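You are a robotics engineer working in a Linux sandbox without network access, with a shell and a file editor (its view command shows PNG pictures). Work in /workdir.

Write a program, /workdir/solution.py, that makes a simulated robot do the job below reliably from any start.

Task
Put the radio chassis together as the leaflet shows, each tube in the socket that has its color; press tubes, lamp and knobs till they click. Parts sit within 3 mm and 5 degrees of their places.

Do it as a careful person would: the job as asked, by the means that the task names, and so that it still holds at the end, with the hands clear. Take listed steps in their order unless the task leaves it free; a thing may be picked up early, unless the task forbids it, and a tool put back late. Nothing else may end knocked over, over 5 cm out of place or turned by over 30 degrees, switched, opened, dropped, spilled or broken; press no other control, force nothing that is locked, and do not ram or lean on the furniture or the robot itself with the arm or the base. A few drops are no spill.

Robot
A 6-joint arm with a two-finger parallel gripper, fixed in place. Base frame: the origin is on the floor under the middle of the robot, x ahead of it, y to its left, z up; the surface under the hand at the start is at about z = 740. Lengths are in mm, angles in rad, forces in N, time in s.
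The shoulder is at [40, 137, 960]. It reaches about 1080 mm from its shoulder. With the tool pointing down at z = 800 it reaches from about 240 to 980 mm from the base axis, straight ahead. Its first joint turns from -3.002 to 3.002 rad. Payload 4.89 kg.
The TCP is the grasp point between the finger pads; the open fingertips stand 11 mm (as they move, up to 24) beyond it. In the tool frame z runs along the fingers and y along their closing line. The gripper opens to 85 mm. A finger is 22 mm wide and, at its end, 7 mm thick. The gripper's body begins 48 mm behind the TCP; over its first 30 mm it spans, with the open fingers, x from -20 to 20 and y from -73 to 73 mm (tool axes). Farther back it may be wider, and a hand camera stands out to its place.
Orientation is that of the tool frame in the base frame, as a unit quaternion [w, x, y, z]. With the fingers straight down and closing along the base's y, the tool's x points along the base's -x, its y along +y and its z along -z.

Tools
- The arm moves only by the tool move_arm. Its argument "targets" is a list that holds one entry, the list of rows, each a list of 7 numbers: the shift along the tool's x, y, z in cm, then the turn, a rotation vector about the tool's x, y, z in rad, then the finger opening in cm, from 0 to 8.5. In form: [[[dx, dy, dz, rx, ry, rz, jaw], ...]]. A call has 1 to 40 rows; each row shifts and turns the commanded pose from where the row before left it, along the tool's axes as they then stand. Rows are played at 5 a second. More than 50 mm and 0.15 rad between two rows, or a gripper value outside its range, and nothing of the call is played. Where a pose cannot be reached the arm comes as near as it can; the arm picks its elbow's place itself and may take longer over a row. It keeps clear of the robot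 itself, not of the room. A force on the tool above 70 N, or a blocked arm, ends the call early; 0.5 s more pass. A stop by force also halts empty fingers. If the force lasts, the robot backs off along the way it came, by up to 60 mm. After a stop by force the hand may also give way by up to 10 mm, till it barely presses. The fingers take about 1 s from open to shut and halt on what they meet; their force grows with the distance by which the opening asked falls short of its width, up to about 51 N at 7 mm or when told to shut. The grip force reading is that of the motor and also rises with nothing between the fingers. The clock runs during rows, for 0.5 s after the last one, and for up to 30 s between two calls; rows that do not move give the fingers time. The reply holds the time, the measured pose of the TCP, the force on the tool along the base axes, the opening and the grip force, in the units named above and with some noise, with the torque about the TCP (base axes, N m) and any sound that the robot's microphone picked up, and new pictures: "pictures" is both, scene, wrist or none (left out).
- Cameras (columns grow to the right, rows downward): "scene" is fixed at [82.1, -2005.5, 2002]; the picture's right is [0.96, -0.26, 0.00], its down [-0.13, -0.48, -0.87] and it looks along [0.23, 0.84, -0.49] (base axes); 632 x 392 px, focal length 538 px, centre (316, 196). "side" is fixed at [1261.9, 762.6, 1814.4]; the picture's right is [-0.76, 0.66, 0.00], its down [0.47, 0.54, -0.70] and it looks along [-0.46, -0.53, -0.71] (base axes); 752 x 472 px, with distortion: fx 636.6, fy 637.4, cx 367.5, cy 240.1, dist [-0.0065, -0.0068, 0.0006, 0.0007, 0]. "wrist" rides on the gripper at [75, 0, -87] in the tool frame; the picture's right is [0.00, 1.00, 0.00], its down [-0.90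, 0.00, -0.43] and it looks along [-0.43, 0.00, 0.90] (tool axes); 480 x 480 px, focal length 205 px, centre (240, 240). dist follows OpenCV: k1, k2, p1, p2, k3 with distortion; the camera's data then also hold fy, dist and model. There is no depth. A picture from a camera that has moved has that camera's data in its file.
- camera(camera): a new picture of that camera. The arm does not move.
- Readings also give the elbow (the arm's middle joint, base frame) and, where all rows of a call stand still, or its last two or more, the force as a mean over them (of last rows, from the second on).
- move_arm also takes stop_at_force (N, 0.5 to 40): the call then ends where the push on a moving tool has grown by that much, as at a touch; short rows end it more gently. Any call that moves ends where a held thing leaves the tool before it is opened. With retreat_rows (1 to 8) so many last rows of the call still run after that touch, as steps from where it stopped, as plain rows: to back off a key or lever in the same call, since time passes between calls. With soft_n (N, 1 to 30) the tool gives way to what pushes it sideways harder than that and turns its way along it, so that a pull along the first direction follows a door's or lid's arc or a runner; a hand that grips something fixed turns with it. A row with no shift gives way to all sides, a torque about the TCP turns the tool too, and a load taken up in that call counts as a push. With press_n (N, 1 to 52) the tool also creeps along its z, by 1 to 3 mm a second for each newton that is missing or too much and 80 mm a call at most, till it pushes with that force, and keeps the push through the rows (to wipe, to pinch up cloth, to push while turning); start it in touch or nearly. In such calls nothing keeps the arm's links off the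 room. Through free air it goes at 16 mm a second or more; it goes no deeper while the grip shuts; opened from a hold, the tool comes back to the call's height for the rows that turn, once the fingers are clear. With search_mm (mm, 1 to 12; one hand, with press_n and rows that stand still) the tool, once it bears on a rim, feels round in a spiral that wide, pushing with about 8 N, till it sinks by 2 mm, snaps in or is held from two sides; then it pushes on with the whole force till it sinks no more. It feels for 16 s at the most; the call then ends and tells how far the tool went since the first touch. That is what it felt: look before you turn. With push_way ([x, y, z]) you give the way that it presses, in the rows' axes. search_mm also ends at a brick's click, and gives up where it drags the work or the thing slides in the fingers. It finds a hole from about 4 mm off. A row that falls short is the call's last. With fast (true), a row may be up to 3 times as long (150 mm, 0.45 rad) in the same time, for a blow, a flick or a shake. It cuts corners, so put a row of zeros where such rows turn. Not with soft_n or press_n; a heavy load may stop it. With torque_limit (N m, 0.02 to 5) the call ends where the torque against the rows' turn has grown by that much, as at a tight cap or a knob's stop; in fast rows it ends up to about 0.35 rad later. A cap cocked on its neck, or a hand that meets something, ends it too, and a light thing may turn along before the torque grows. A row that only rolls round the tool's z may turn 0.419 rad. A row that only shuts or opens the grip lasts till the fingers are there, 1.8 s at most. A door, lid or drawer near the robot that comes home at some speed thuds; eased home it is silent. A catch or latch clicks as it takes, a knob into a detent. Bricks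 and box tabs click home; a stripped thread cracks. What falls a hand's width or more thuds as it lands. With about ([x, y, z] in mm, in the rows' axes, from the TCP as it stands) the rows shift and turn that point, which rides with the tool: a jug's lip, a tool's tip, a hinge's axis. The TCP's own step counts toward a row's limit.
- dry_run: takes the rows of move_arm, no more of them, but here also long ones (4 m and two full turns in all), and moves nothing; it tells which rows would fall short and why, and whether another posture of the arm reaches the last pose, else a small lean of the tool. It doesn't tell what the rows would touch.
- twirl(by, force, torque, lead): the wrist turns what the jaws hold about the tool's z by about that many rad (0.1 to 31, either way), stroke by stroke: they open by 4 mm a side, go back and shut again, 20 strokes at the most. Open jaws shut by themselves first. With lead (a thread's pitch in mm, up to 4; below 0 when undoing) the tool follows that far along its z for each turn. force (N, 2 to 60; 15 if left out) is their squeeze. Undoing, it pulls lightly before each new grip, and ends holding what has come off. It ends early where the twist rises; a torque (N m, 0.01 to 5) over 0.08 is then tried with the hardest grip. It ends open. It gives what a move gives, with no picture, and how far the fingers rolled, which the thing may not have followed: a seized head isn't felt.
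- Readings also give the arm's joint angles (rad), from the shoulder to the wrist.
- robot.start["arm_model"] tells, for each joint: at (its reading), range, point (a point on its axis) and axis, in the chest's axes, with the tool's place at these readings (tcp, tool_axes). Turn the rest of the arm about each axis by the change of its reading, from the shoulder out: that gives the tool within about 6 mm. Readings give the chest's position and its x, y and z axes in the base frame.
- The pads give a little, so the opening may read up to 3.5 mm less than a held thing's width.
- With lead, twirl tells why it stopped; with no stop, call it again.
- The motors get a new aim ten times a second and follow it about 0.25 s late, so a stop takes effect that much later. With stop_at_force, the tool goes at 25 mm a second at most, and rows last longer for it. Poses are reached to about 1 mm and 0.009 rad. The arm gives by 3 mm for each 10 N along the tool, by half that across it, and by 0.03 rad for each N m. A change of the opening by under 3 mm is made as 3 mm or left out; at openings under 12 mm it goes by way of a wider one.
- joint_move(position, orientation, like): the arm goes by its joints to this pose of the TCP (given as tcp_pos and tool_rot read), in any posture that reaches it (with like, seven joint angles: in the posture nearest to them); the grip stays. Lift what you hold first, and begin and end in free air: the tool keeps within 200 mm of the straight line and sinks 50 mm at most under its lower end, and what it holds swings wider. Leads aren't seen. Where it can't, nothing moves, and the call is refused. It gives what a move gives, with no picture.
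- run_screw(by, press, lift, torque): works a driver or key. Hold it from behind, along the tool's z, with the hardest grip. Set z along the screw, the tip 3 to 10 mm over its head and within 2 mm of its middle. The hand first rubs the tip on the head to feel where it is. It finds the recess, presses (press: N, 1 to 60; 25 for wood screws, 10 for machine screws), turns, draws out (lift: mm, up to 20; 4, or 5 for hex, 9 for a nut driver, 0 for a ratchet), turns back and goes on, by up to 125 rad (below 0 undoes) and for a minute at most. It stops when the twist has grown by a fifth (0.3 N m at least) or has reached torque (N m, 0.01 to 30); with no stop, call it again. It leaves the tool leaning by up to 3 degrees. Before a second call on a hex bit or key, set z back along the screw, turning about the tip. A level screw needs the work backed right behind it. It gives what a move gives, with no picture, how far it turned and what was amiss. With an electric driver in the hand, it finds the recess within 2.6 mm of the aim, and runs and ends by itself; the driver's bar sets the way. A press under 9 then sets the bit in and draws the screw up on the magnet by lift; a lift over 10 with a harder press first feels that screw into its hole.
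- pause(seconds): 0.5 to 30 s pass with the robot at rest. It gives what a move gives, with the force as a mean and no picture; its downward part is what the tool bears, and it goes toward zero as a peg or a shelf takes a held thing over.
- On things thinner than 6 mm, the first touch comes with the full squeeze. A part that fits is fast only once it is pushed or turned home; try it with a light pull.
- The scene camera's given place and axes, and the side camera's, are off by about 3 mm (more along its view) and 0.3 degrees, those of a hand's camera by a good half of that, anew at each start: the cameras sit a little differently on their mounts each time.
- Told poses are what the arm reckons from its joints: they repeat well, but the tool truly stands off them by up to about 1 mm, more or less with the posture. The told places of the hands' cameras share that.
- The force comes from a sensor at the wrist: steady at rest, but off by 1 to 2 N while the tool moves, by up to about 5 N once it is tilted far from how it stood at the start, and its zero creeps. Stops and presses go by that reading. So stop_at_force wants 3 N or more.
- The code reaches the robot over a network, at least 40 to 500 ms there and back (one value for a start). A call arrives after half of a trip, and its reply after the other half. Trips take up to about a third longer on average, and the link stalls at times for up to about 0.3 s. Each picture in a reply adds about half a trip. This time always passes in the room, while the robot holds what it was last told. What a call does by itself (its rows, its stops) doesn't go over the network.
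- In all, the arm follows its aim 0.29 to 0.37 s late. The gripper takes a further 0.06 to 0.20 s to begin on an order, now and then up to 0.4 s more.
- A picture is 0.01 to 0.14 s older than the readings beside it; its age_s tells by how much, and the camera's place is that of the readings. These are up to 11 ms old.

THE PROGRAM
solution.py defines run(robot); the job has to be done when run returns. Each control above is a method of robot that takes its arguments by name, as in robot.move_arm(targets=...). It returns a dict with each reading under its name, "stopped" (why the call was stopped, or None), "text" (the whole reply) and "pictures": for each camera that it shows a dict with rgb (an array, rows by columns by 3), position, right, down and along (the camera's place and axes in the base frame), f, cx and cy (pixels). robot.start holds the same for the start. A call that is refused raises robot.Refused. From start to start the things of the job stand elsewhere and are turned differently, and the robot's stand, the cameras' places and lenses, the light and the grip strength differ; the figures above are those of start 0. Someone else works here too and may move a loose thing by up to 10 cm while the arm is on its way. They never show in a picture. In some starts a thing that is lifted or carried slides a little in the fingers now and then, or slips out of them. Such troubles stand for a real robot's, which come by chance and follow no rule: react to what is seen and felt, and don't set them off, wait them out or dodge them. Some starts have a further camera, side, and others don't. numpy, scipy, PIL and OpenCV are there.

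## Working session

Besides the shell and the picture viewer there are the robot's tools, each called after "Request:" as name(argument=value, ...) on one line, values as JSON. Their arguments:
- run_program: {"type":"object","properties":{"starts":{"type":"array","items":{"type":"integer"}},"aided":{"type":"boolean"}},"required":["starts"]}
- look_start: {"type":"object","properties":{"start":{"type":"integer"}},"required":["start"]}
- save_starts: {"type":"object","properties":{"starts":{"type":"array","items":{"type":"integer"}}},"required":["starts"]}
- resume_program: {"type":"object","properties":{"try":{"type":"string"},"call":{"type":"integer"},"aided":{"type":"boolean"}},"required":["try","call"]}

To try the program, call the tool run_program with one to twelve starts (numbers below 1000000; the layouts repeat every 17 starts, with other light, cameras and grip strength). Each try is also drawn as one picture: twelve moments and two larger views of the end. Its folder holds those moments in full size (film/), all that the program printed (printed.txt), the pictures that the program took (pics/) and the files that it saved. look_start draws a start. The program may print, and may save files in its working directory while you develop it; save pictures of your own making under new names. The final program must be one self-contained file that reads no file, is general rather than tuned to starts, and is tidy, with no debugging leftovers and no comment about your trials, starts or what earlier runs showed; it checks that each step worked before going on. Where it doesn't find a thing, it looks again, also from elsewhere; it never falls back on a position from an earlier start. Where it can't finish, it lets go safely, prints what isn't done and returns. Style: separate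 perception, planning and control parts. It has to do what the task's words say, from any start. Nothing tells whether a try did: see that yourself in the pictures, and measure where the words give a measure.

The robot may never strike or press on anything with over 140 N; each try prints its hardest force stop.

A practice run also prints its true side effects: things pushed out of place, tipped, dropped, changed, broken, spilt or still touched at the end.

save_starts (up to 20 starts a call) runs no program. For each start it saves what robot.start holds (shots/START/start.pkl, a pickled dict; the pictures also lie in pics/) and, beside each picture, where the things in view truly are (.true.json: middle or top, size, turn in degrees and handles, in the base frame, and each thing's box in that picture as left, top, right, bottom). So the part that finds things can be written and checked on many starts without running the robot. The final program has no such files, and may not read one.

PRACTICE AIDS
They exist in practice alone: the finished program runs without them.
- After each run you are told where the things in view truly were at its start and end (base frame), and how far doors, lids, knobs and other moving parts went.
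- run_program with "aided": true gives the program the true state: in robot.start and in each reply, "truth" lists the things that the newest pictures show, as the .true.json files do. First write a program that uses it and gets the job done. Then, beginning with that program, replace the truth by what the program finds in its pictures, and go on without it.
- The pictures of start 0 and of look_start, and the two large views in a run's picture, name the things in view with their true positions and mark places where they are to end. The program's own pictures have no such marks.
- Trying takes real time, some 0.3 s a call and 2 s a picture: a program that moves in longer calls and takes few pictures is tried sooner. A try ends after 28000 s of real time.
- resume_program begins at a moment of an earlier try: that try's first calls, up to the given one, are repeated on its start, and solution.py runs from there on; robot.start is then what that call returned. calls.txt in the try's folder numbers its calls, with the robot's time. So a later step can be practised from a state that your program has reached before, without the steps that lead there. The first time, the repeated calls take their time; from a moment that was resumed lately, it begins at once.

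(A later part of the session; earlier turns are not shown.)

```bash
cd /workdir; sed -n 1,380p src/c_perception.py
```

```text
# ======================================================================================
# Perception
# ======================================================================================

BIN_LOW, BIN_SIZE, BIN_COUNT = np.array([-1.0, -1.4, -2.2]), np.array([0.04, 0.05, 0.25]), (68, 52, 15)
VOXEL = 2.5
INSET = 2.5
TABLE_HEIGHT = 740.0
TABLE_AREA = (730, -80), (350, 680)
MIN_SUPPORT, MIN_WORTH, SURE_WORTH = 0.33, 0.55, 0.7
CLEAR_SUPPORT = 0.6


def read_pose(reply):
    return frame(Rotation.from_quat(np.roll(reply['tool_rot'], -1)).as_matrix(), reply['tcp_pos'])


def camera_pose(picture):
    axes = np.stack([picture['right'], picture['down'], picture['along']], 1)
    return frame(Rotation.from_matrix(axes).as_matrix(), picture['position'])


class Camera:
    """The wrist camera: its told and its true pose in the tool frame, and the colour of the light.

    `clarity` tells how well edges show in its pictures, against a camera with little blur and grain.
    """

    def __init__(self, start):
        tool = frame(Rotation.from_matrix(np.transpose(start['arm_model']['tool_axes'])).as_matrix(), start['tcp_pos'])
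        self.told = inverse(tool) @ camera_pose(start['pictures']['wrist'])
        self.mount, self.clarity = self.told.copy(), 0.8
        self.table_colour = self.likeness = None

    def learn_light(self, views):
        """Takes the commonest colour for the table's, and rates every colour for each material."""
        colours = np.vstack([view.colours[:view.size[1] // 2:3, ::3].reshape(-1, 3) for view in views])
        self.table_colour = np.median(colours, 0)
        for width in (0.1, 0.06, 0.04, 0.04):
            self.table_colour = np.median(colours[length((colours - self.table_colour)[:, :2]) < width], 0)
        counts = np.bincount(self.colour_bin(colours), minlength=np.prod(BIN_COUNT)).reshape(BIN_COUNT)
        usual = ndimage.gaussian_filter(counts / len(colours), (0.8, 0.8, 1.2)).ravel() + 0.3 / counts.size
        bins = BIN_LOW + (np.indices(BIN_COUNT).reshape(3, -1).T + 0.5) * BIN_SIZE
        self.likeness = {}
        for name, mean in COLOURS.items():
            tint = np.array(mean[:2]) - GREY
            variance = np.diag([0, 0, 0.4 ** 2])
            variance[:2, :2] = np.outer(tint, tint) * 0.22 ** 2 + np.eye(2) * (0.04 + 0.03 * mean[2] ** 2) ** 2
            density = sum(share * (1 + dot(offset @ np.linalg.inv(variance), offset) / 6) ** -4.5
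                          for share, offset in ((1, bins - mean), (0.35, bins - mean - SHADE)))
            odds = 0.25 + 0.75 * density / density.sum() / usual
            self.likeness[name] = np.minimum(np.log(odds), 3).astype(np.float32)

    def colour_bin(self, colours):
        index = ((colours - self.table_colour - BIN_LOW) / BIN_SIZE).astype(int)
        return np.ravel_multi_index(np.moveaxis(index, -1, 0), BIN_COUNT, mode='clip')


class View:
    """A picture of the wrist camera, with the pose of the tool that it was taken from."""

    def __init__(self, reply, camera):
        picture = reply['pictures']['wrist']
        self.camera, self.focal = camera, picture['f']
        self.centre = np.array([picture['cx'], picture['cy']]) - 0.5
        self.tool = frame((camera_pose(picture) @ inverse(camera.told))[:3, :3], reply['tcp_pos'])
        self.opening = round(reply['gripper_width'])
        self.rgb = picture['rgb']
        self.size = np.array(self.rgb.shape[1::-1])
        self.tone = np.sqrt(cv2.GaussianBlur(self.rgb.astype(np.float32), (0, 0), 0.7) / 255 + 0.02)
        logs = np.log(cv2.GaussianBlur(self.rgb.astype(np.float32), (0, 0), 0.8) + 5)
        self.colours = np.dstack([logs[..., 0] - logs[..., 1], logs[..., 2] - logs[..., 1], logs.mean(-1)])
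        self.grain = np.median(length(self.tone[:, 2:] - self.tone[:, :-2])) / 2

    @property
    def pose(self):
        return self.tool @ self.camera.mount

    def pixels(self, local):
        """The pixels of points given in the camera's frame."""
        return self.centre + self.focal * local[..., :2] / np.maximum(local[..., 2:], 1.0)

    def project(self, points):
        return self.pixels(apply(inverse(self.pose), points))

    def frames(self, pixels, border=4):
        return np.all((pixels > border) & (pixels < self.size - 1 - border), -1)

    def sees(self, points, things):
        """Which points are in the picture and hidden neither by the hand nor by (shape, pose) things."""
        eye = self.pose[:3, 3]
        seen = self.frames(self.project(points))
        start = points + 0.6 * unit(eye - points)
        step = eye - start
        local = apply(inverse(self.tool), start), rotate(inverse(self.tool), step)
        for box in hand_boxes(self.opening):
            seen &= ~box.blocks(*local, -0.7)
        for shape, pose in things:
            offset = apply(pose, shape.middle) - start
            t = np.clip(dot(offset, step) / dot(step, step), 0, 1)
            near = seen & (length(offset - t[:, None] * step) < shape.radius + 2)
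            if near.any():
                back = inverse(pose)
                seen[near] = ~shape.blocks(apply(back, start[near]), rotate(back, step[near]))
        return seen

    def colours_at(self, points):
        return lookup(self.colours, self.project(points)[None])[0]

    def likeness(self, points, material):
        """How much more like this material than like anything else the points look, as a logarithm."""
        return self.camera.likeness[material][self.camera.colour_bin(self.colours_at(points))]

    def colour_bins(self, known):
        """The colour bin of each pixel; -1 where the hand or the hull of a known cloud of points shows."""
        bins = self.camera.colour_bin(self.colours).astype(np.float32)
        hand = [apply(self.tool, list(product(*zip(box.low, box.high)))) for box in hand_boxes(self.opening)]
        for cloud in hand + [cloud for cloud in known if apply(inverse(self.pose), cloud)[:, 2].min() > 30]:
            cv2.fillConvexPoly(bins, cv2.convexHull(self.project(cloud).round().astype(np.int32)), -1)
        return bins

    def find_edges(self, pixels, normals, reach):
        """The offsets along the normals of the best edges within reach, and their strengths (0..1)."""
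        offsets = np.arange(-reach - 1, reach + 1.01, 1 / 3)
        line = pixels[:, None] + normals[:, None] * offsets[:, None]
        tangents = (normals[:, ::-1] * (-1, 1))[:, None]
        before, on, after = (lookup(self.tone, line + k * tangents, cv2.INTER_CUBIC) for k in (-1, 0, 1))
        profile = (before + on + after) / 3
        slope = length(profile[:, 4:] - profile[:, :-4]) * 0.75
        peaks = (slope[:, 1:-1] >= slope[:, :-2]) & (slope[:, 1:-1] > slope[:, 2:])
        merit = peaks * slope[:, 1:-1] * np.exp(-0.5 * (offsets[3:-3] / (0.6 * reach)) ** 2)
        rows, best = np.arange(len(pixels)), merit.argmax(1) + 1
        left, peak, right = (slope[rows, best + k] for k in (-1, 0, 1))
        fraction = np.clip(0.5 * (left - right) / np.minimum(left - 2 * peak + right, -1e-9), -1, 1)
        across = np.maximum(peak - length(after - before)[rows, best + 2] / 2, 0) * merit.any(1)
        return offsets[best + 2] + fraction / 3, across ** 2 / (across ** 2 + (2.5 * self.grain + 0.004) ** 2)


def lookup(image, pixels, how=cv2.INTER_LINEAR):
    """The image's values at pixels given as an array of rows by columns by 2."""
    return cv2.remap(image, pixels.astype(np.float32), None, how)


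@dataclass
class Match:
    """A pose fitted to pictures. `support` is the share of its edges that were found, over the camera's clarity."""
    pose: np.ndarray
    support: float = 0.0
    count: float = 0.0


def edge_equations(view, points, tangents, pivot, reach):
    """Measures edges. Returns offsets, strengths and the offsets' slopes by body and camera motion."""
    camera = view.pose
    local, direction = apply(inverse(camera), points), rotate(inverse(camera), tangents)
    pixels = view.pixels(local)
    along = view.pixels(local + 0.1 * direction) - pixels
    normals = unit(along)[:, ::-1] * (-1, 1)
    offsets, strengths = view.find_edges(pixels, normals, reach)
    slope = np.c_[normals, -dot(normals, local[:, :2]) / local[:, 2]] * (view.focal / local[:, 2:])
    in_base = rotate(camera, slope)
    return offsets, strengths, np.c_[in_base, np.cross(points - pivot, in_base), -slope, -np.cross(local, slope)]


def fit(shape, pose, views, others=(), reaches=(4, 3, 2, 2), freedom=(5, 5, 5, 0.3, 0.3, 0.3), axes=np.eye(3),
        fixed=np.zeros(3), calibrate=False):
    """Moves a shape till its edges lie on those in the pictures.

    `freedom` is the expected error of the pose along and about `axes`. Edges that only tell about
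    the direction `fixed` count little. With `calibrate` the camera's mount is corrected as well.
    Neighbouring edge points share their errors, so together they count for no more than the
    shape's size warrants.
    """
    basis = np.kron(np.eye(2), axes)
    stiffness = np.zeros((12, 12))
    stiffness[:6, :6] = basis @ np.diag(1 / np.square(freedom)) @ basis.T
    stiffness[6:, 6:] = np.diag(1 / np.square([4, 4, 4, 0.01, 0.01, 0.01])) * (1 if calibrate else 1e12)
    total, outlines = np.zeros(12), []
    for stage, reach in enumerate(reaches):
        if stage in (0, len(reaches) - 2):
            outlines = [(view, *visible_outline(shape, pose, view, others)) for view in views]
        pivot = apply(pose, shape.middle)
        equations = [edge_equations(view, apply(pose, points), rotate(pose, tangents), pivot, reach)
                     for view, points, tangents in outlines if len(points)]
        if not equations:
            return Match(pose)
        offsets, strengths, slopes = (np.concatenate(column) for column in zip(*equations))
        emphasis = 1 - 0.9 * (unit(slopes[:, :3]) @ fixed) ** 2
        step, trust = np.zeros(12), emphasis * min(1, 0.4 * shape.radius * len(equations) / emphasis.sum())
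        for width in np.geomspace(0.6 * reach, max(0.5, 0.25 * reach), 5):
            weights = trust * strengths / (1 + ((offsets - slopes @ step) / width) ** 2) ** 2
            normal = slopes.T @ (slopes * weights[:, None]) + stiffness
            step = np.linalg.solve(normal, slopes.T @ (weights * offsets) - stiffness @ total)
        total += step
        pose = moved(turned(pose, step[3:6], pivot), step[:3])
        if calibrate:
            views[0].camera.mount = views[0].camera.mount @ frame(origin=step[6:9]) @ turn(step[9:])
    support = np.average(strengths * np.exp(-((offsets - slopes @ step) / 0.9) ** 2), weights=emphasis)
    return Match(pose, support / views[0].camera.clarity, emphasis.sum())


def visible_outline(shape, pose, view, others):
    eye = apply(inverse(pose), view.pose[:3, 3])
    points, tangents = shape.outline(eye)
    sideways = length(np.cross(unit(eye - points), tangents)) > 0.25
    points, tangents = points[sideways], tangents[sideways]
    seen = view.sees(apply(pose, points), [(shape, pose), *others])
    return points[seen], tangents[seen]


def own_colour(materials, rise):
    """Which faces show their material's colour. Bright metal mirrors the table unless its normal rises."""
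    return (materials != 'mirror') | (rise > 0.5)


def colour_agreement(shape, pose, views, others):
    """How well the pictures show each of a shape's materials where the pose puts it (0: by chance)."""
    pick = np.random.default_rng(0).permutation(len(shape.points))[:500]
    points, normals, colours = apply(pose, shape.points[pick]), rotate(pose, shape.normals[pick]), shape.colours[pick]
    ratings = {}
    for view in views:
        seen = dot(normals, unit(view.pose[:3, 3] - points)) > 0.35
        seen[seen] = view.sees(points[seen], [(shape, pose), *others])
        for name in set(colours[seen]):
            these = seen & (colours == name)
            likeness = view.likeness(points[these], name) * own_colour(name, normals[these, 2])
            ratings.setdefault(name, []).extend(likeness)
    weights = [np.sqrt(len(values)) for values in ratings.values()]
    return np.average([np.mean(values) for values in ratings.values()], weights=weights) if ratings else 0.0


class ColourVolume:
    """For each material, how much each point over the table looks like it, averaged over the views."""

    def __init__(self, views, low, high, materials, known):
        self.low = np.array(low, float)
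        columns, rows, levels = np.ceil((high - self.low) / VOXEL).astype(int)
        table = np.stack([views[0].camera.likeness[name] for name in materials], 1)
        values = np.zeros((len(materials), levels, rows, columns), np.int8)
        pictures = [(view, view.colour_bins(known)) for view in views]
        for level in range(levels):
            total, count = np.zeros((rows * columns, len(materials)), np.float32), np.ones(rows * columns, np.float32)
            for view, bins in pictures:
                plane = (inverse(view.pose) @ frame(np.eye(3) * VOXEL, self.low + level * VOXEL * Z))[:3, [0, 1, 3]]
                lens = np.array([[view.focal, 0, view.centre[0]], [0, view.focal, view.centre[1]], [0, 0, 1]])
                seen = cv2.warpPerspective(bins, lens @ plane, (columns, rows), borderValue=-1,
                                           flags=cv2.INTER_NEAREST | cv2.WARP_INVERSE_MAP).ravel()
                depth = plane[2, 0] * np.arange(columns) + plane[2, 1] * np.arange(rows)[:, None] + plane[2, 2]
                inside = np.flatnonzero((seen >= 0) & (depth.ravel() > 40) & (depth.ravel() < 520))
                total[inside] += table[seen[inside].astype(int)]
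                count[inside] += 1
            values[:, level] = np.round(32 * total / count[:, None]).T.reshape(-1, rows, columns)
        self.layers, self.size = dict(zip(materials, values)), (levels, rows, columns)

    def contrast(self, material, size):
        """The likeness to a material, less that of the surroundings; a rim is only a thin line."""
        layers, cells = self.layers[material], round(size / VOXEL)
        if material == 'rim':
            return layers - ndimage.uniform_filter(layers, (1, 5, 5), np.int16)
        return layers - ndimage.uniform_filter(np.maximum(layers, 0), (1, cells, cells), np.int16)

    @staticmethod
    def probes(thing, rest):
        """Points that show from above on a resting thing, with their materials and weights."""
        shape = thing.shape
        free = ~shape.blocks(shape.points + 0.5 * shape.normals, np.tile(200 * rest[2, :3], (len(shape.points), 1)))
        rise = rotate(rest, shape.normals)[:, 2]
        free &= (rise > -0.05) & own_colour(shape.colours, rise)
        probes = []
        for name in sorted(set(shape.colours[free])):
            inside = shape.points - (INSET if name != 'rim' else 0) * shape.normals
            choice = np.random.default_rng(0).permutation(inside[free & (shape.colours == name)])
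            weight = np.sqrt(len(choice)) * (2 if name == thing.colour else 1)
            probes += [(point, name, weight / len(choice[:30])) for point in apply(rest, choice[:30])]
        points, names, weights = zip(*probes)
        return np.array(points), names, np.float32(weights / np.sum(weights))

    def proposals(self, thing, heights, count, allowed):
        """The likeliest poses of a thing that rests at one of these heights and in an allowed place."""
        levels, rows, columns = self.size
        shape = thing.shape
        edge = int(shape.radius / VOXEL) + 2
        contrast = {name: np.pad(self.contrast(name, 2 * shape.radius), ((0, 0), (edge, edge), (edge, edge)))
                    for name in set(shape.colours)}
        places = self.low + np.insert(np.indices((columns, rows)).T, 2, 0, -1) * VOXEL
        penalty = np.where(allowed(places), 0, -999).astype(np.float32)
        found = []
        for rest in thing.rests:
            rest = thing.grounded(rest)
            points, names, weights = self.probes(thing, rest)
            turns = thing.symmetry if abs(rest[2, 2]) > 0.999 else 1
            headings = spread(0, 2 * np.pi / turns, max(0.07, 9 / shape.radius)) if turns else [0.0]
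            for heading, height in product(headings, heights):
                cells = np.round((apply(about(Z, heading), points) + (height - self.low[2]) * Z) / VOXEL).astype(int)
                score = penalty.copy()
                for (x, y, z), name, weight in zip(cells + (edge, edge, 0), names, weights):
                    score += weight * contrast[name][np.clip(z, 0, levels - 1), y:y + rows, x:x + columns]
                for _ in range(4):
                    _, best, _, (x, y) = cv2.minMaxLoc(score)
                    found.append((best, shift(*places[y, x, :2], height) @ about(Z, heading) @ rest))
                    cv2.circle(score, (x, y), 7, -999, -1)
        return distinct(thing, found, count)

    def tumbled(self, thing, count, allowed):
        """The likeliest poses of a thing that may lie any way, by a random search."""
        shape, random = thing.shape, np.random.default_rng(0)
        names = sorted(set(shape.colours))
        contrast = np.array([self.contrast(name, 2 * shape.radius) for name in names])
        groups = [random.permutation(np.flatnonzero(shape.colours == name)) for name in names]
        weights = np.concatenate([np.full(len(group[:50]), np.sqrt(len(group)) / len(group[:50])) for group in groups])
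        chosen = np.concatenate([group[:50] for group in groups])
        material, normals = np.searchsorted(names, shape.colours[chosen]), shape.normals[chosen]
        points = shape.points[chosen] - (INSET if thing.colour != 'rim' else 0) * normals
        marked = material == names.index(thing.colour)

        def score(poses):
            x, y, z = np.moveaxis(np.round((apply(poses, points) - self.low) / VOXEL).astype(int), -1, 0)
            values = contrast.take(np.ravel_multi_index((material, z, y, x), contrast.shape, mode='clip'))
            rise = poses[:, 2, :3] @ normals.T
            shown = weights * (1 + marked) * (rise > -0.3) * own_colour(shape.colours[chosen], rise)
            middles = apply(poses, shape.middle) * (1, 1, 0) + self.low * Z
            return np.where(allowed(middles) & (z.min(1) >= -1), dot(values, shown) / (shown.sum(1) + 1e-9), -999)

        chances = np.maximum(contrast[names.index(thing.colour)].ravel(), 0.01).astype(float) ** 3
        cells = np.unravel_index(random.choice(len(chances), 30000, p=chances / chances.sum()), self.size)
        poses = frame(Rotation.random(30000, random).as_matrix(), self.low + VOXEL * np.stack(cells[::-1], 1))
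        poses = poses @ frame(origin=-random.choice(points[marked], len(poses)))
        poses = poses[np.argsort(-np.concatenate([score(chunk) for chunk in np.split(poses, 10)]))[:3000]]
        blocks = np.floor(apply(poses, shape.middle) / (0.5 * shape.radius, 0.5 * shape.radius, 25))
        poses = poses[np.sort(np.unique(np.c_[blocks, np.arange(len(poses)) % 4], axis=0, return_index=True)[1])[:400]]
        centred, values = frame(origin=shape.middle), score(poses)
        for size in np.geomspace(8, 1.5, 120):
            steps = random.normal(0, size, (2, len(poses), 3))
            trials = moved(poses @ centred @ turn(steps[0] / shape.radius) @ inverse(centred), 0.5 * steps[1])
            better = (trial_values := score(trials)) > values
            poses[better], values[better] = trials[better], trial_values[better]
        return distinct(thing, zip(values, poses), count)


def anywhere(places):
    return np.ones(places.shape[:-1], bool)


def distinct(thing, scored_poses, count):
    """The best of the poses, leaving out those that are much like a better one."""
    middle, kept = thing.shape.middle, []
    spacing = np.clip(0.6 * thing.shape.radius, 15, 40)
    for _, pose in sorted(scored_poses, key=lambda entry: -entry[0]):
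        close = [other for other in kept if length(apply(other, middle) - apply(pose, middle)) < spacing]
        if len(close) < 4 and all(length(rotation_vector(inverse(other) @ thing.spun_like(pose, other))) > 0.5
                                  or abs(other[2, 3] - pose[2, 3]) > 5 for other in close):
            kept.append(pose)
            if len(kept) == count:
                break
    return kept


class Scene:
    """Where the chassis, the trays and the parts are, as far as the pictures have shown."""

    def __init__(self, start):
        self.camera = Camera(start)
        self.floor = TABLE_HEIGHT
        self.chassis = Thing('chassis', chassis_shape(), 'blue', tilts(0))
        self.trays = [Thing('tube tray', tube_tray_shape(), 'dark wood', tilts(0)),
                      Thing('parts tray', parts_tray_shape(), 'wood', tilts(0))]
        self.leaflet = Thing('leaflet', leaflet_shape(), 'white', tilts(0))
        self.parts = kit()
        self.steps = leaflet_steps()
        self.seats = sum(self.steps, [])

    def things(self, *without):
        return [thing for thing in (self.chassis, *self.trays, *self.parts)
                if thing.pose is not None and thing not in without]

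    def bodies(self, *without):
        return [(thing.shape, thing.pose) for thing in self.things(*without)]

    def seated_parts(self):
        return [seat.part for seat in self.seats if seat.part]
```

```bash
cd /workdir; sed -n 380,689p src/c_perception.py
```

```text
        return [seat.part for seat in self.seats if seat.part]

    def loose_parts(self):
        return [part for part in self.parts if part not in self.seated_parts()]

    def open_seats(self):
        """The empty seats of the first unfinished step."""
        steps = ([seat for seat in seats if seat.part is None] for seats in self.steps)
        steps = ([seat for seat in seats if not skip(seat)] for seats in steps)  # dev
        return next(filter(None, steps), [])

    def free_seat_of(self, part):
        for seat in self.seats:
            if seat.part is part:
                seat.part = None

    def is_stray(self, part):
        """Whether a part lies on the chassis outside its seat."""
        if part.pose is None or any(seat.name == part.name and self.is_seated(part, seat) for seat in self.seats):
            return False
        x, y, z = apply(inverse(self.chassis.pose), part.middle)
        return abs(x) < 110 and abs(y) < 170 and z > DECK

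    def may_roll_off(self, part):
        """Whether a round part lies on a tray, so near the rim by the table's edge that a nudge could send it over."""
        if part.pose is None or part.symmetry or abs(part.pose[2, 2]) > 0.5:
            return False
        raised = apply(part.pose, part.shape.cloud)[:, 2].min() > self.floor + 3
        places = [apply(inverse(tray.pose), part.middle) for tray in self.things(self.chassis, *self.parts)]
        return raised and any(-115 < x < -76 and abs(y) < 120 for x, y, _ in places)

    def seat_pose(self, seat):
        return self.chassis.pose @ shift(*seat.place)

    def leaflet_gap(self, points):
        """How far points stay from the leaflet. Till it is found, all behind the chassis is taken to be it."""
        if self.chassis.pose is None:
            return np.full(points.shape[:-1], np.inf)
        pose, reach = self.leaflet.pose, 235
        if pose is None:
            pose, reach = self.chassis.pose @ shift(110), np.inf
        x, y, z = np.moveaxis(apply(inverse(pose), points), -1, 0)
        return np.maximum(np.cos(LEAFLET_SLOPE) * z - np.sin(LEAFLET_SLOPE) * x - 2, np.abs(y) - reach)

    def before_leaflet(self, places):
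        return self.leaflet_gap(places) > -3

    def beside_chassis(self, places):
        local = apply(inverse(self.chassis.pose), places)
        return self.before_leaflet(places) & np.any(np.abs(local[..., :2]) > (95, 155), -1)

    def near_trays(self, places):
        near = [anywhere(places) if tray.pose is None else length(places - tray.pose[:3, 3]) < 260
                for tray in self.trays]
        return self.beside_chassis(places) & np.any(near, 0)

    def room_for(self, fixture, places):
        """Which places are far enough from the other fixtures."""
        others = self.things(fixture, *self.parts)
        return np.all([anywhere(places)] + [length(places - other.pose[:3, 3]) > 190 for other in others], 0)

    def volume(self, wanted, views, middle, reach, height=110):
        """The colours of the wanted things in a box on the table, as far as no known part explains them."""
        corner, middle = np.array([*np.broadcast_to(reach, 2), 0]), np.array([*middle[:2], self.floor])
        materials = sorted({name for thing in wanted for name in thing.shape.colours})
        known = [apply(part.pose, part.shape.cloud) for part in self.things(self.chassis, *self.trays, *wanted)]
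        if self.chassis.pose is not None and self.chassis not in wanted:
            known += [apply(self.chassis.pose @ solid.at, solid.faces(4)[0]) for solid in self.chassis.shape.solids[1:]]
        return ColourVolume(views, middle - corner, middle + corner + height * Z, materials, known)

    @staticmethod
    def nearest_views(views, point, count):
        views = [view for view in views if view.sees(point[None], [])[0]]
        return sorted(views, key=lambda view: length(view.pose[:3, 3] - point))[:count]

    def overlaps(self, thing, pose):
        """Whether a thing in this pose would lie in the table, the leaflet, the chassis or another part."""
        points = apply(pose, thing.shape.points[::3] - 2 * thing.shape.normals[::3])
        inside = (self.leaflet_gap(points) < -5) & (self.leaflet.pose is not None)
        for other in self.things(thing, *self.trays):
            if length(other.middle - points[0]) < other.shape.radius + 2 * thing.shape.radius:
                inside |= other.shape.blocks(apply(inverse(other.pose), points), 0 * points + 0.01)
                if other.name == thing.name and length(other.middle - apply(pose, thing.shape.middle)) < 15:
                    return True
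        return points[:, 2].min() < self.floor - 3 or inside.mean() > 0.15

    def floats(self, thing, pose):
        """Whether a thing in this pose would hang in the air, touching nothing and higher than a tray could hold it."""
        points = apply(pose, thing.shape.cloud)
        others = cKDTree(np.vstack([apply(other.pose, other.shape.cloud) for other in self.things(thing)]))
        on_tray = any(tray.pose is None or length(points - tray.middle).min() < 160 for tray in self.trays)
        return points[:, 2].min() > self.floor + 4 + on_tray * DIAL_BLOCK and others.query(points)[0].min() > 5

    def rate(self, thing, match, views):
        """The worth of a match by its edges and colours; 0 if it isn't to be believed."""
        if match.count < 25 or match.support < MIN_SUPPORT:
            return 0.0
        colour = colour_agreement(thing.shape, match.pose, views, self.bodies(thing))
        needed = -0.5 if thing.colour == 'rim' else 0.1
        return match.support + 0.1 * colour if colour > needed else 0.0

    def find_fixture(self, thing, volume, views):
        """Looks for the chassis or a tray, which stand flat on the table."""
        def allowed(places):
            return self.room_for(thing, places) & (thing is self.chassis or self.beside_chassis(places))

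        matches = [fit(thing.shape, pose, self.nearest_views(views, pose[:3, 3], 6), self.bodies(thing),
                       (9, 7, 5, 4, 3, 2, 2), (9, 9, 1.5, 1e-4, 1e-4, 0.06))
                   for pose in volume.proposals(thing, [self.floor], 10, allowed)]
        best = max(matches, key=lambda match: match.support)
        report(f'  {thing.name} {[round(float(m.support), 2) for m in matches]}')  # dev
        if thing in self.trays:
            best = self.fit_tray(thing, best.pose, views)
        if best.support > 0.3:
            self.place_fixture(thing, best.pose)
        return best.support > 0.3

    def find_leaflet(self, views):
        """Looks for the leaflet, which stands behind the chassis and faces it."""
        matches = []
        for x, y in product((140, 190), range(-180, 181, 60)):
            pose = self.chassis.pose @ shift(x, y)
            matches.append(fit(self.leaflet.shape, pose, self.nearest_views(views, pose[:3, 3], 8), self.bodies(),
                               (40, 30, 22, 16, 12, 8, 5, 3, 2, 2), (40, 40, 1.5, 1e-4, 1e-4, 0.2)))
        best = max(matches, key=lambda match: match.support)
        report(f'  leaflet {[round(float(m.support), 2) for m in matches]}')  # dev
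        self.leaflet.pose = best.pose if best.support > 0.4 else None

    def fit_tray(self, tray, pose, views):
        """Fits a tray from poses round this one for as long as that helps, as shadows and its outline can mislead."""
        views, best = self.nearest_views(views, pose[:3, 3], 7), Match(pose)
        steps = np.array([5, -5, 15, -15, 27, -27])
        offsets = [*BOTH_WAYS, *shift(x=steps), *shift(y=steps)]
        while True:
            match = max((fit(tray.shape, best.pose @ offset, views, self.bodies(tray), (5, 3, 2, 2),
                             (4, 4, 0.5, 1e-4, 1e-4, 0.03)) for offset in offsets), key=lambda match: match.support)
            report(f'  adjust {tray.name} {match.support:.2f} {change(tray, best.pose, match.pose)}')  # dev
            if match.support < best.support + 0.01:
                return best
            best = match

    def calibrate(self, views):
        """Corrects the camera's mount so that the chassis looks right from all sides, and measures its clarity."""
        views = self.nearest_views(views, self.chassis.middle, 14)
        match = fit(self.chassis.shape, self.chassis.pose, views, self.bodies(self.chassis), (7, 6, 5, 4, 3, 2, 2),
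                    (5, 5, 5, 1e-4, 1e-4, 0.05), calibrate=True)
        self.chassis.pose, self.floor = match.pose, match.pose[2, 3]
        self.camera.clarity = np.clip(self.camera.clarity * match.support / CLEAR_SUPPORT, 0.6, 1.0)

    def find_part(self, part, proposals, views, bar=MIN_WORTH):
        """Fits a part to the pictures from each proposed pose, and takes the best fit if it is good enough.

        A fit to few pictures has to be better. One of bright metal may be worse, as its outline is faint.
        Unless the best fit stands upright, it is tried end for end as well.
        """
        best, found = bar - 0.1 * (part.colour == 'rim'), None
        part.lose()
        for _ in range(2):
            for pose in proposals:
                near = self.nearest_views(views, apply(pose, part.shape.middle), 5)
                match = fit(part.shape, pose, near, self.bodies(), (10, 7, 5, 3, 2, 2), (6, 6, 6, 0.25, 0.25, 0.25))
                worth = self.rate(part, match, near) - (0.6, 0.45, 0.15, 0.05, 0, 0)[len(near)]
                if worth > best and not self.floats(part, match.pose) and not self.overlaps(part, match.pose):
                    best, found = worth, match.pose
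            proposals = [] if found is None or found[2, 2] > 0.7 else part.flipped(found) @ shift(z=(-5, 0, 5))
        part.pose = found
        report(f'  found {part.name} {best:.2f} {describe(part)}')  # dev
        return found is not None and self.track(part, self.nearest_views(views, part.middle, 6))

    def find_parts(self, views):
        """Looks by the trays for the parts that are still missing. True if all are found."""
        for _ in range(2):
            missing = [part for part in self.parts if part.pose is None]
            volume = self.volume(missing, views, *TABLE_AREA) if missing else None
            for part in missing:
                heights = self.floor + np.array([DIAL_BLOCK] if part.name == 'dial plate' else [0, 6])
                self.find_part(part, volume.proposals(part, heights, 14, self.near_trays), views)
        return all(part.pose is not None for part in self.parts)

    def find_again(self, thing, views, middles, reach, bar=SURE_WORTH):
        """Looks round some places for a thing that has been moved or has fallen, on whatever it may rest."""
        if thing not in self.parts:
            return self.find_fixture(thing, self.volume([thing], views, middles[0], reach), views)
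        proposals = [self.seat_pose(seat) for seat in self.seats if seat.name == thing.name]
        heights = self.floor + np.array([0, 6, DIAL_BLOCK if thing.name == 'dial plate' else 14, DECK, DECK + 9])
        count = max(30 // len(middles), 10)
        for middle in middles:
            volume = self.volume([thing], views, middle, reach, 160)
            proposals += volume.proposals(thing, heights, count, self.before_leaflet)
            proposals += volume.tumbled(thing, count, self.before_leaflet)
        return self.find_part(thing, proposals, views, bar)

    def find_anywhere(self, thing, views):
        """Looks all over the table; for a part patch by patch, so that no look-alike crowds it out."""
        if thing not in self.parts:
            return self.find_again(thing, views, TABLE_AREA[:1], TABLE_AREA[1])
        patches = list(product(spread(400, 1180, 260), self.chassis.middle[1] + spread(-620, 620, 250)))
        return self.find_again(thing, views, patches, 130 + thing.shape.radius, MIN_WORTH)

    def track(self, part, views, error=1.5):
        """Corrects a part's pose from fresh pictures. False if it isn't where it was."""
        others = self.bodies(part)
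        angle = 2 * error / part.shape.radius
        match = fit(part.shape, part.pose, views, others, (5, 3, 2, 2), (error,) * 3 + (angle,) * 3)
        if match.support < 0.5 and len(views) > 1:
            wider = fit(part.shape, part.pose, views, others, (14, 10, 7, 5, 3, 2, 2), (6, 6, 6, 0.25, 0.25, 0.25))
            match = wider if wider.support > max(match.support + 0.1, 0.45) else match
        lean = angle_between(match.pose[:3, 2], UP)
        if lean < 0.04 + 0.9 / part.shape.radius:
            axis = unit(np.cross(match.pose[:3, 2], UP))
            upright = turned(match.pose, axis * lean, apply(match.pose, part.shape.middle))
            level = fit(part.shape, upright, views, others, (2, 2), (1, 1, 1, 1e-4, 1e-4, angle))
            match = level if level.support > match.support - 0.03 else match
        believed = self.rate(part, match, views) > 0
        report(f'  track {part.name} {believed} {match.support:.2f} n{match.count:.0f} {change(part, part.pose, match.pose)}')  # dev
        if believed:
            part.pose = match.pose
        return believed

    def doubts(self, thing, views, bar=0.18):
        """Whether the pictures should show a thing in its place, and don't. A lone picture has to reach `bar`."""
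        size, others = thing.shape.radius, self.bodies(thing)
        matches = [fit(thing.shape, thing.pose, [view], others, (3, 2), (1.5,) * 3 + (2 / size,) * 3)
                   for view in views if length(view.pose[:3, 3] - thing.middle) < 260 + 2 * size]
        matches = [match for match in matches if match.count >= max(size, 20)]
        if not matches:
            return False
        supports, counts = [match.support for match in matches], [match.count for match in matches]
        if np.average(supports, weights=counts) < 0.35: report(f'  watch {thing.name} {np.round(supports, 2)}')  # dev
        if thing not in self.parts:
            return max(supports) < 0.16
        return np.average(supports, weights=counts) < (0.27 if len(matches) > 1 else bar)

    def drop_doubted(self, parts, views):
        """Forgets the poses of the parts that are doubted, and frees their seats. Returns those parts."""
        doubted = [part for part in parts if self.doubts(part, views)]
        for part in doubted:
            report(f'DISPLACED {part.name}')  # dev
            part.lose()
            self.free_seat_of(part)
        return doubted

    def place_fixture(self, thing, pose):
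        """Sets the pose of a tray, or of the chassis together with the parts on it."""
        for seat in self.seats:
            if seat.part and thing is self.chassis:
                seat.part.pose = pose @ inverse(thing.pose) @ seat.part.pose
        thing.pose = pose

    def is_seated(self, part, seat):
        goal = self.seat_pose(seat)
        error = inverse(goal) @ part.spun_like(part.pose, goal)
        return length(apply(error, part.shape.middle) - part.shape.middle) < 4 and length(rotation_vector(error)) < 0.12

    def track_chassis(self, views):
        """Corrects the chassis's pose from fresh pictures; a shift has to show clearly. False if it is far off."""
        near, wide = (fit(self.chassis.shape, self.chassis.pose, views, self.bodies(self.chassis), reaches,
                          (error, error, 0.4, 1e-4, 1e-4, error / 150))
                      for reaches, error in (((3, 2, 2), 0.7), ((16, 12, 8, 5, 3, 2, 2), 10)))
        match = near if near.support > max(wide.support - 0.12 / len(views), MIN_SUPPORT) else wide
        report(f'  chassis {near.support:.2f} {wide.support:.2f} n{match.count:.0f} {change(self.chassis, self.chassis.pose, match.pose)}')  # dev
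        if match.support > MIN_SUPPORT:
            self.place_fixture(self.chassis, match.pose)
        return match.support > MIN_SUPPORT

    @staticmethod
    def track_held(part, grip, view, pick):
        """The tool's pose in the held part's frame as the picture shows it; None if it can't be told.

        A part that has moved in the fingers has swung about their closing line, and has slid the
        way that was down at some time since the tool was at `pick`. One picture tells little about
        depth, so the larger such a move, the more clearly it has to show.
        """
        shape, pose, tool = part.shape, view.tool @ inverse(grip), view.tool
        pads, closing = apply(tool, (0, 0, 10)), tool[:3, 1]
        size = length(apply(pose, shape.cloud) - pads).max()
        best = steady = fit(shape, pose, [view], [], (4, 3, 2, 2), (1, 0.4, 1, 0.006, 0.025, 0.006),
                            tool[:3, :3], closing)

        def worth(match):
            edges = (match.support - 0.25) * min(match.count / max(steady.count, 1), 1.2)
            return edges + 0.2 * colour_agreement(shape, match.pose, [view], [])

        most = worth(steady) + 0.06
        slants = spread(*sorted(np.arctan2(-at[2, 0], -at[2, 2]) for at in (pick, tool)), 0.5)
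        swings = np.arange(-5, 6) * min(0.1, 3.5 / size)
        for slant, slide, swing in product(slants, np.arange(0, min(17, 0.5 * size), 3), swings):
            axes = (tool @ about(Y, slant))[:3, :3]
            start = moved(turned(pose, swing * closing, pads), slide * axes[:, 2])
            match = fit(shape, start, [view], [], (4, 3, 2), (1, 0.4, 1.5, 0.006, 0.025, 0.006), axes, closing)
            move = match.pose @ inverse(pose)
            handicap = 0.012 * length(apply(move, pads) - pads) + 1.2 * abs(rotation_vector(move) @ closing)
            if match.support > steady.support - 0.1 and (value := worth(match) - handicap) > most:
                best, most = match, value
        report(f'  held {part.name} {best.support:.2f} n{best.count:.0f} {change(part, pose, best.pose, view.tool)}')  # dev
        return inverse(best.pose) @ tool if best.support > 0.25 else None

    def turn_mark_up(self, part, views):
        """Makes a part's pose point to its marked end. False if the pictures don't tell."""
        mark, top, vote = part.mark, 2 * part.shape.middle[2] * Z, 0.0
        for (sign, pose), view in product(((1, part.pose), (-1, part.flipped(part.pose))), views):
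            spot, around = (apply(pose, radius * circle(radius, 1) + top) for radius in (1.5, mark.radius))
            if dot(pose[:3, 2], unit(view.pose[:3, 3] - spot[0])) > 0.35 and view.sees(spot, self.bodies(part)).all():
                inner, outer = (np.median(view.colours_at(points), 0) for points in (spot, around))
                vote += sign * ((inner - outer) @ mark.contrast - mark.bar)
        report(f'  mark vote {part.name} {vote:.2f}')  # dev
        if vote < -0.1:
            part.pose = part.flipped(part.pose)
            self.track(part, views)
        return abs(vote) > 0.1
```

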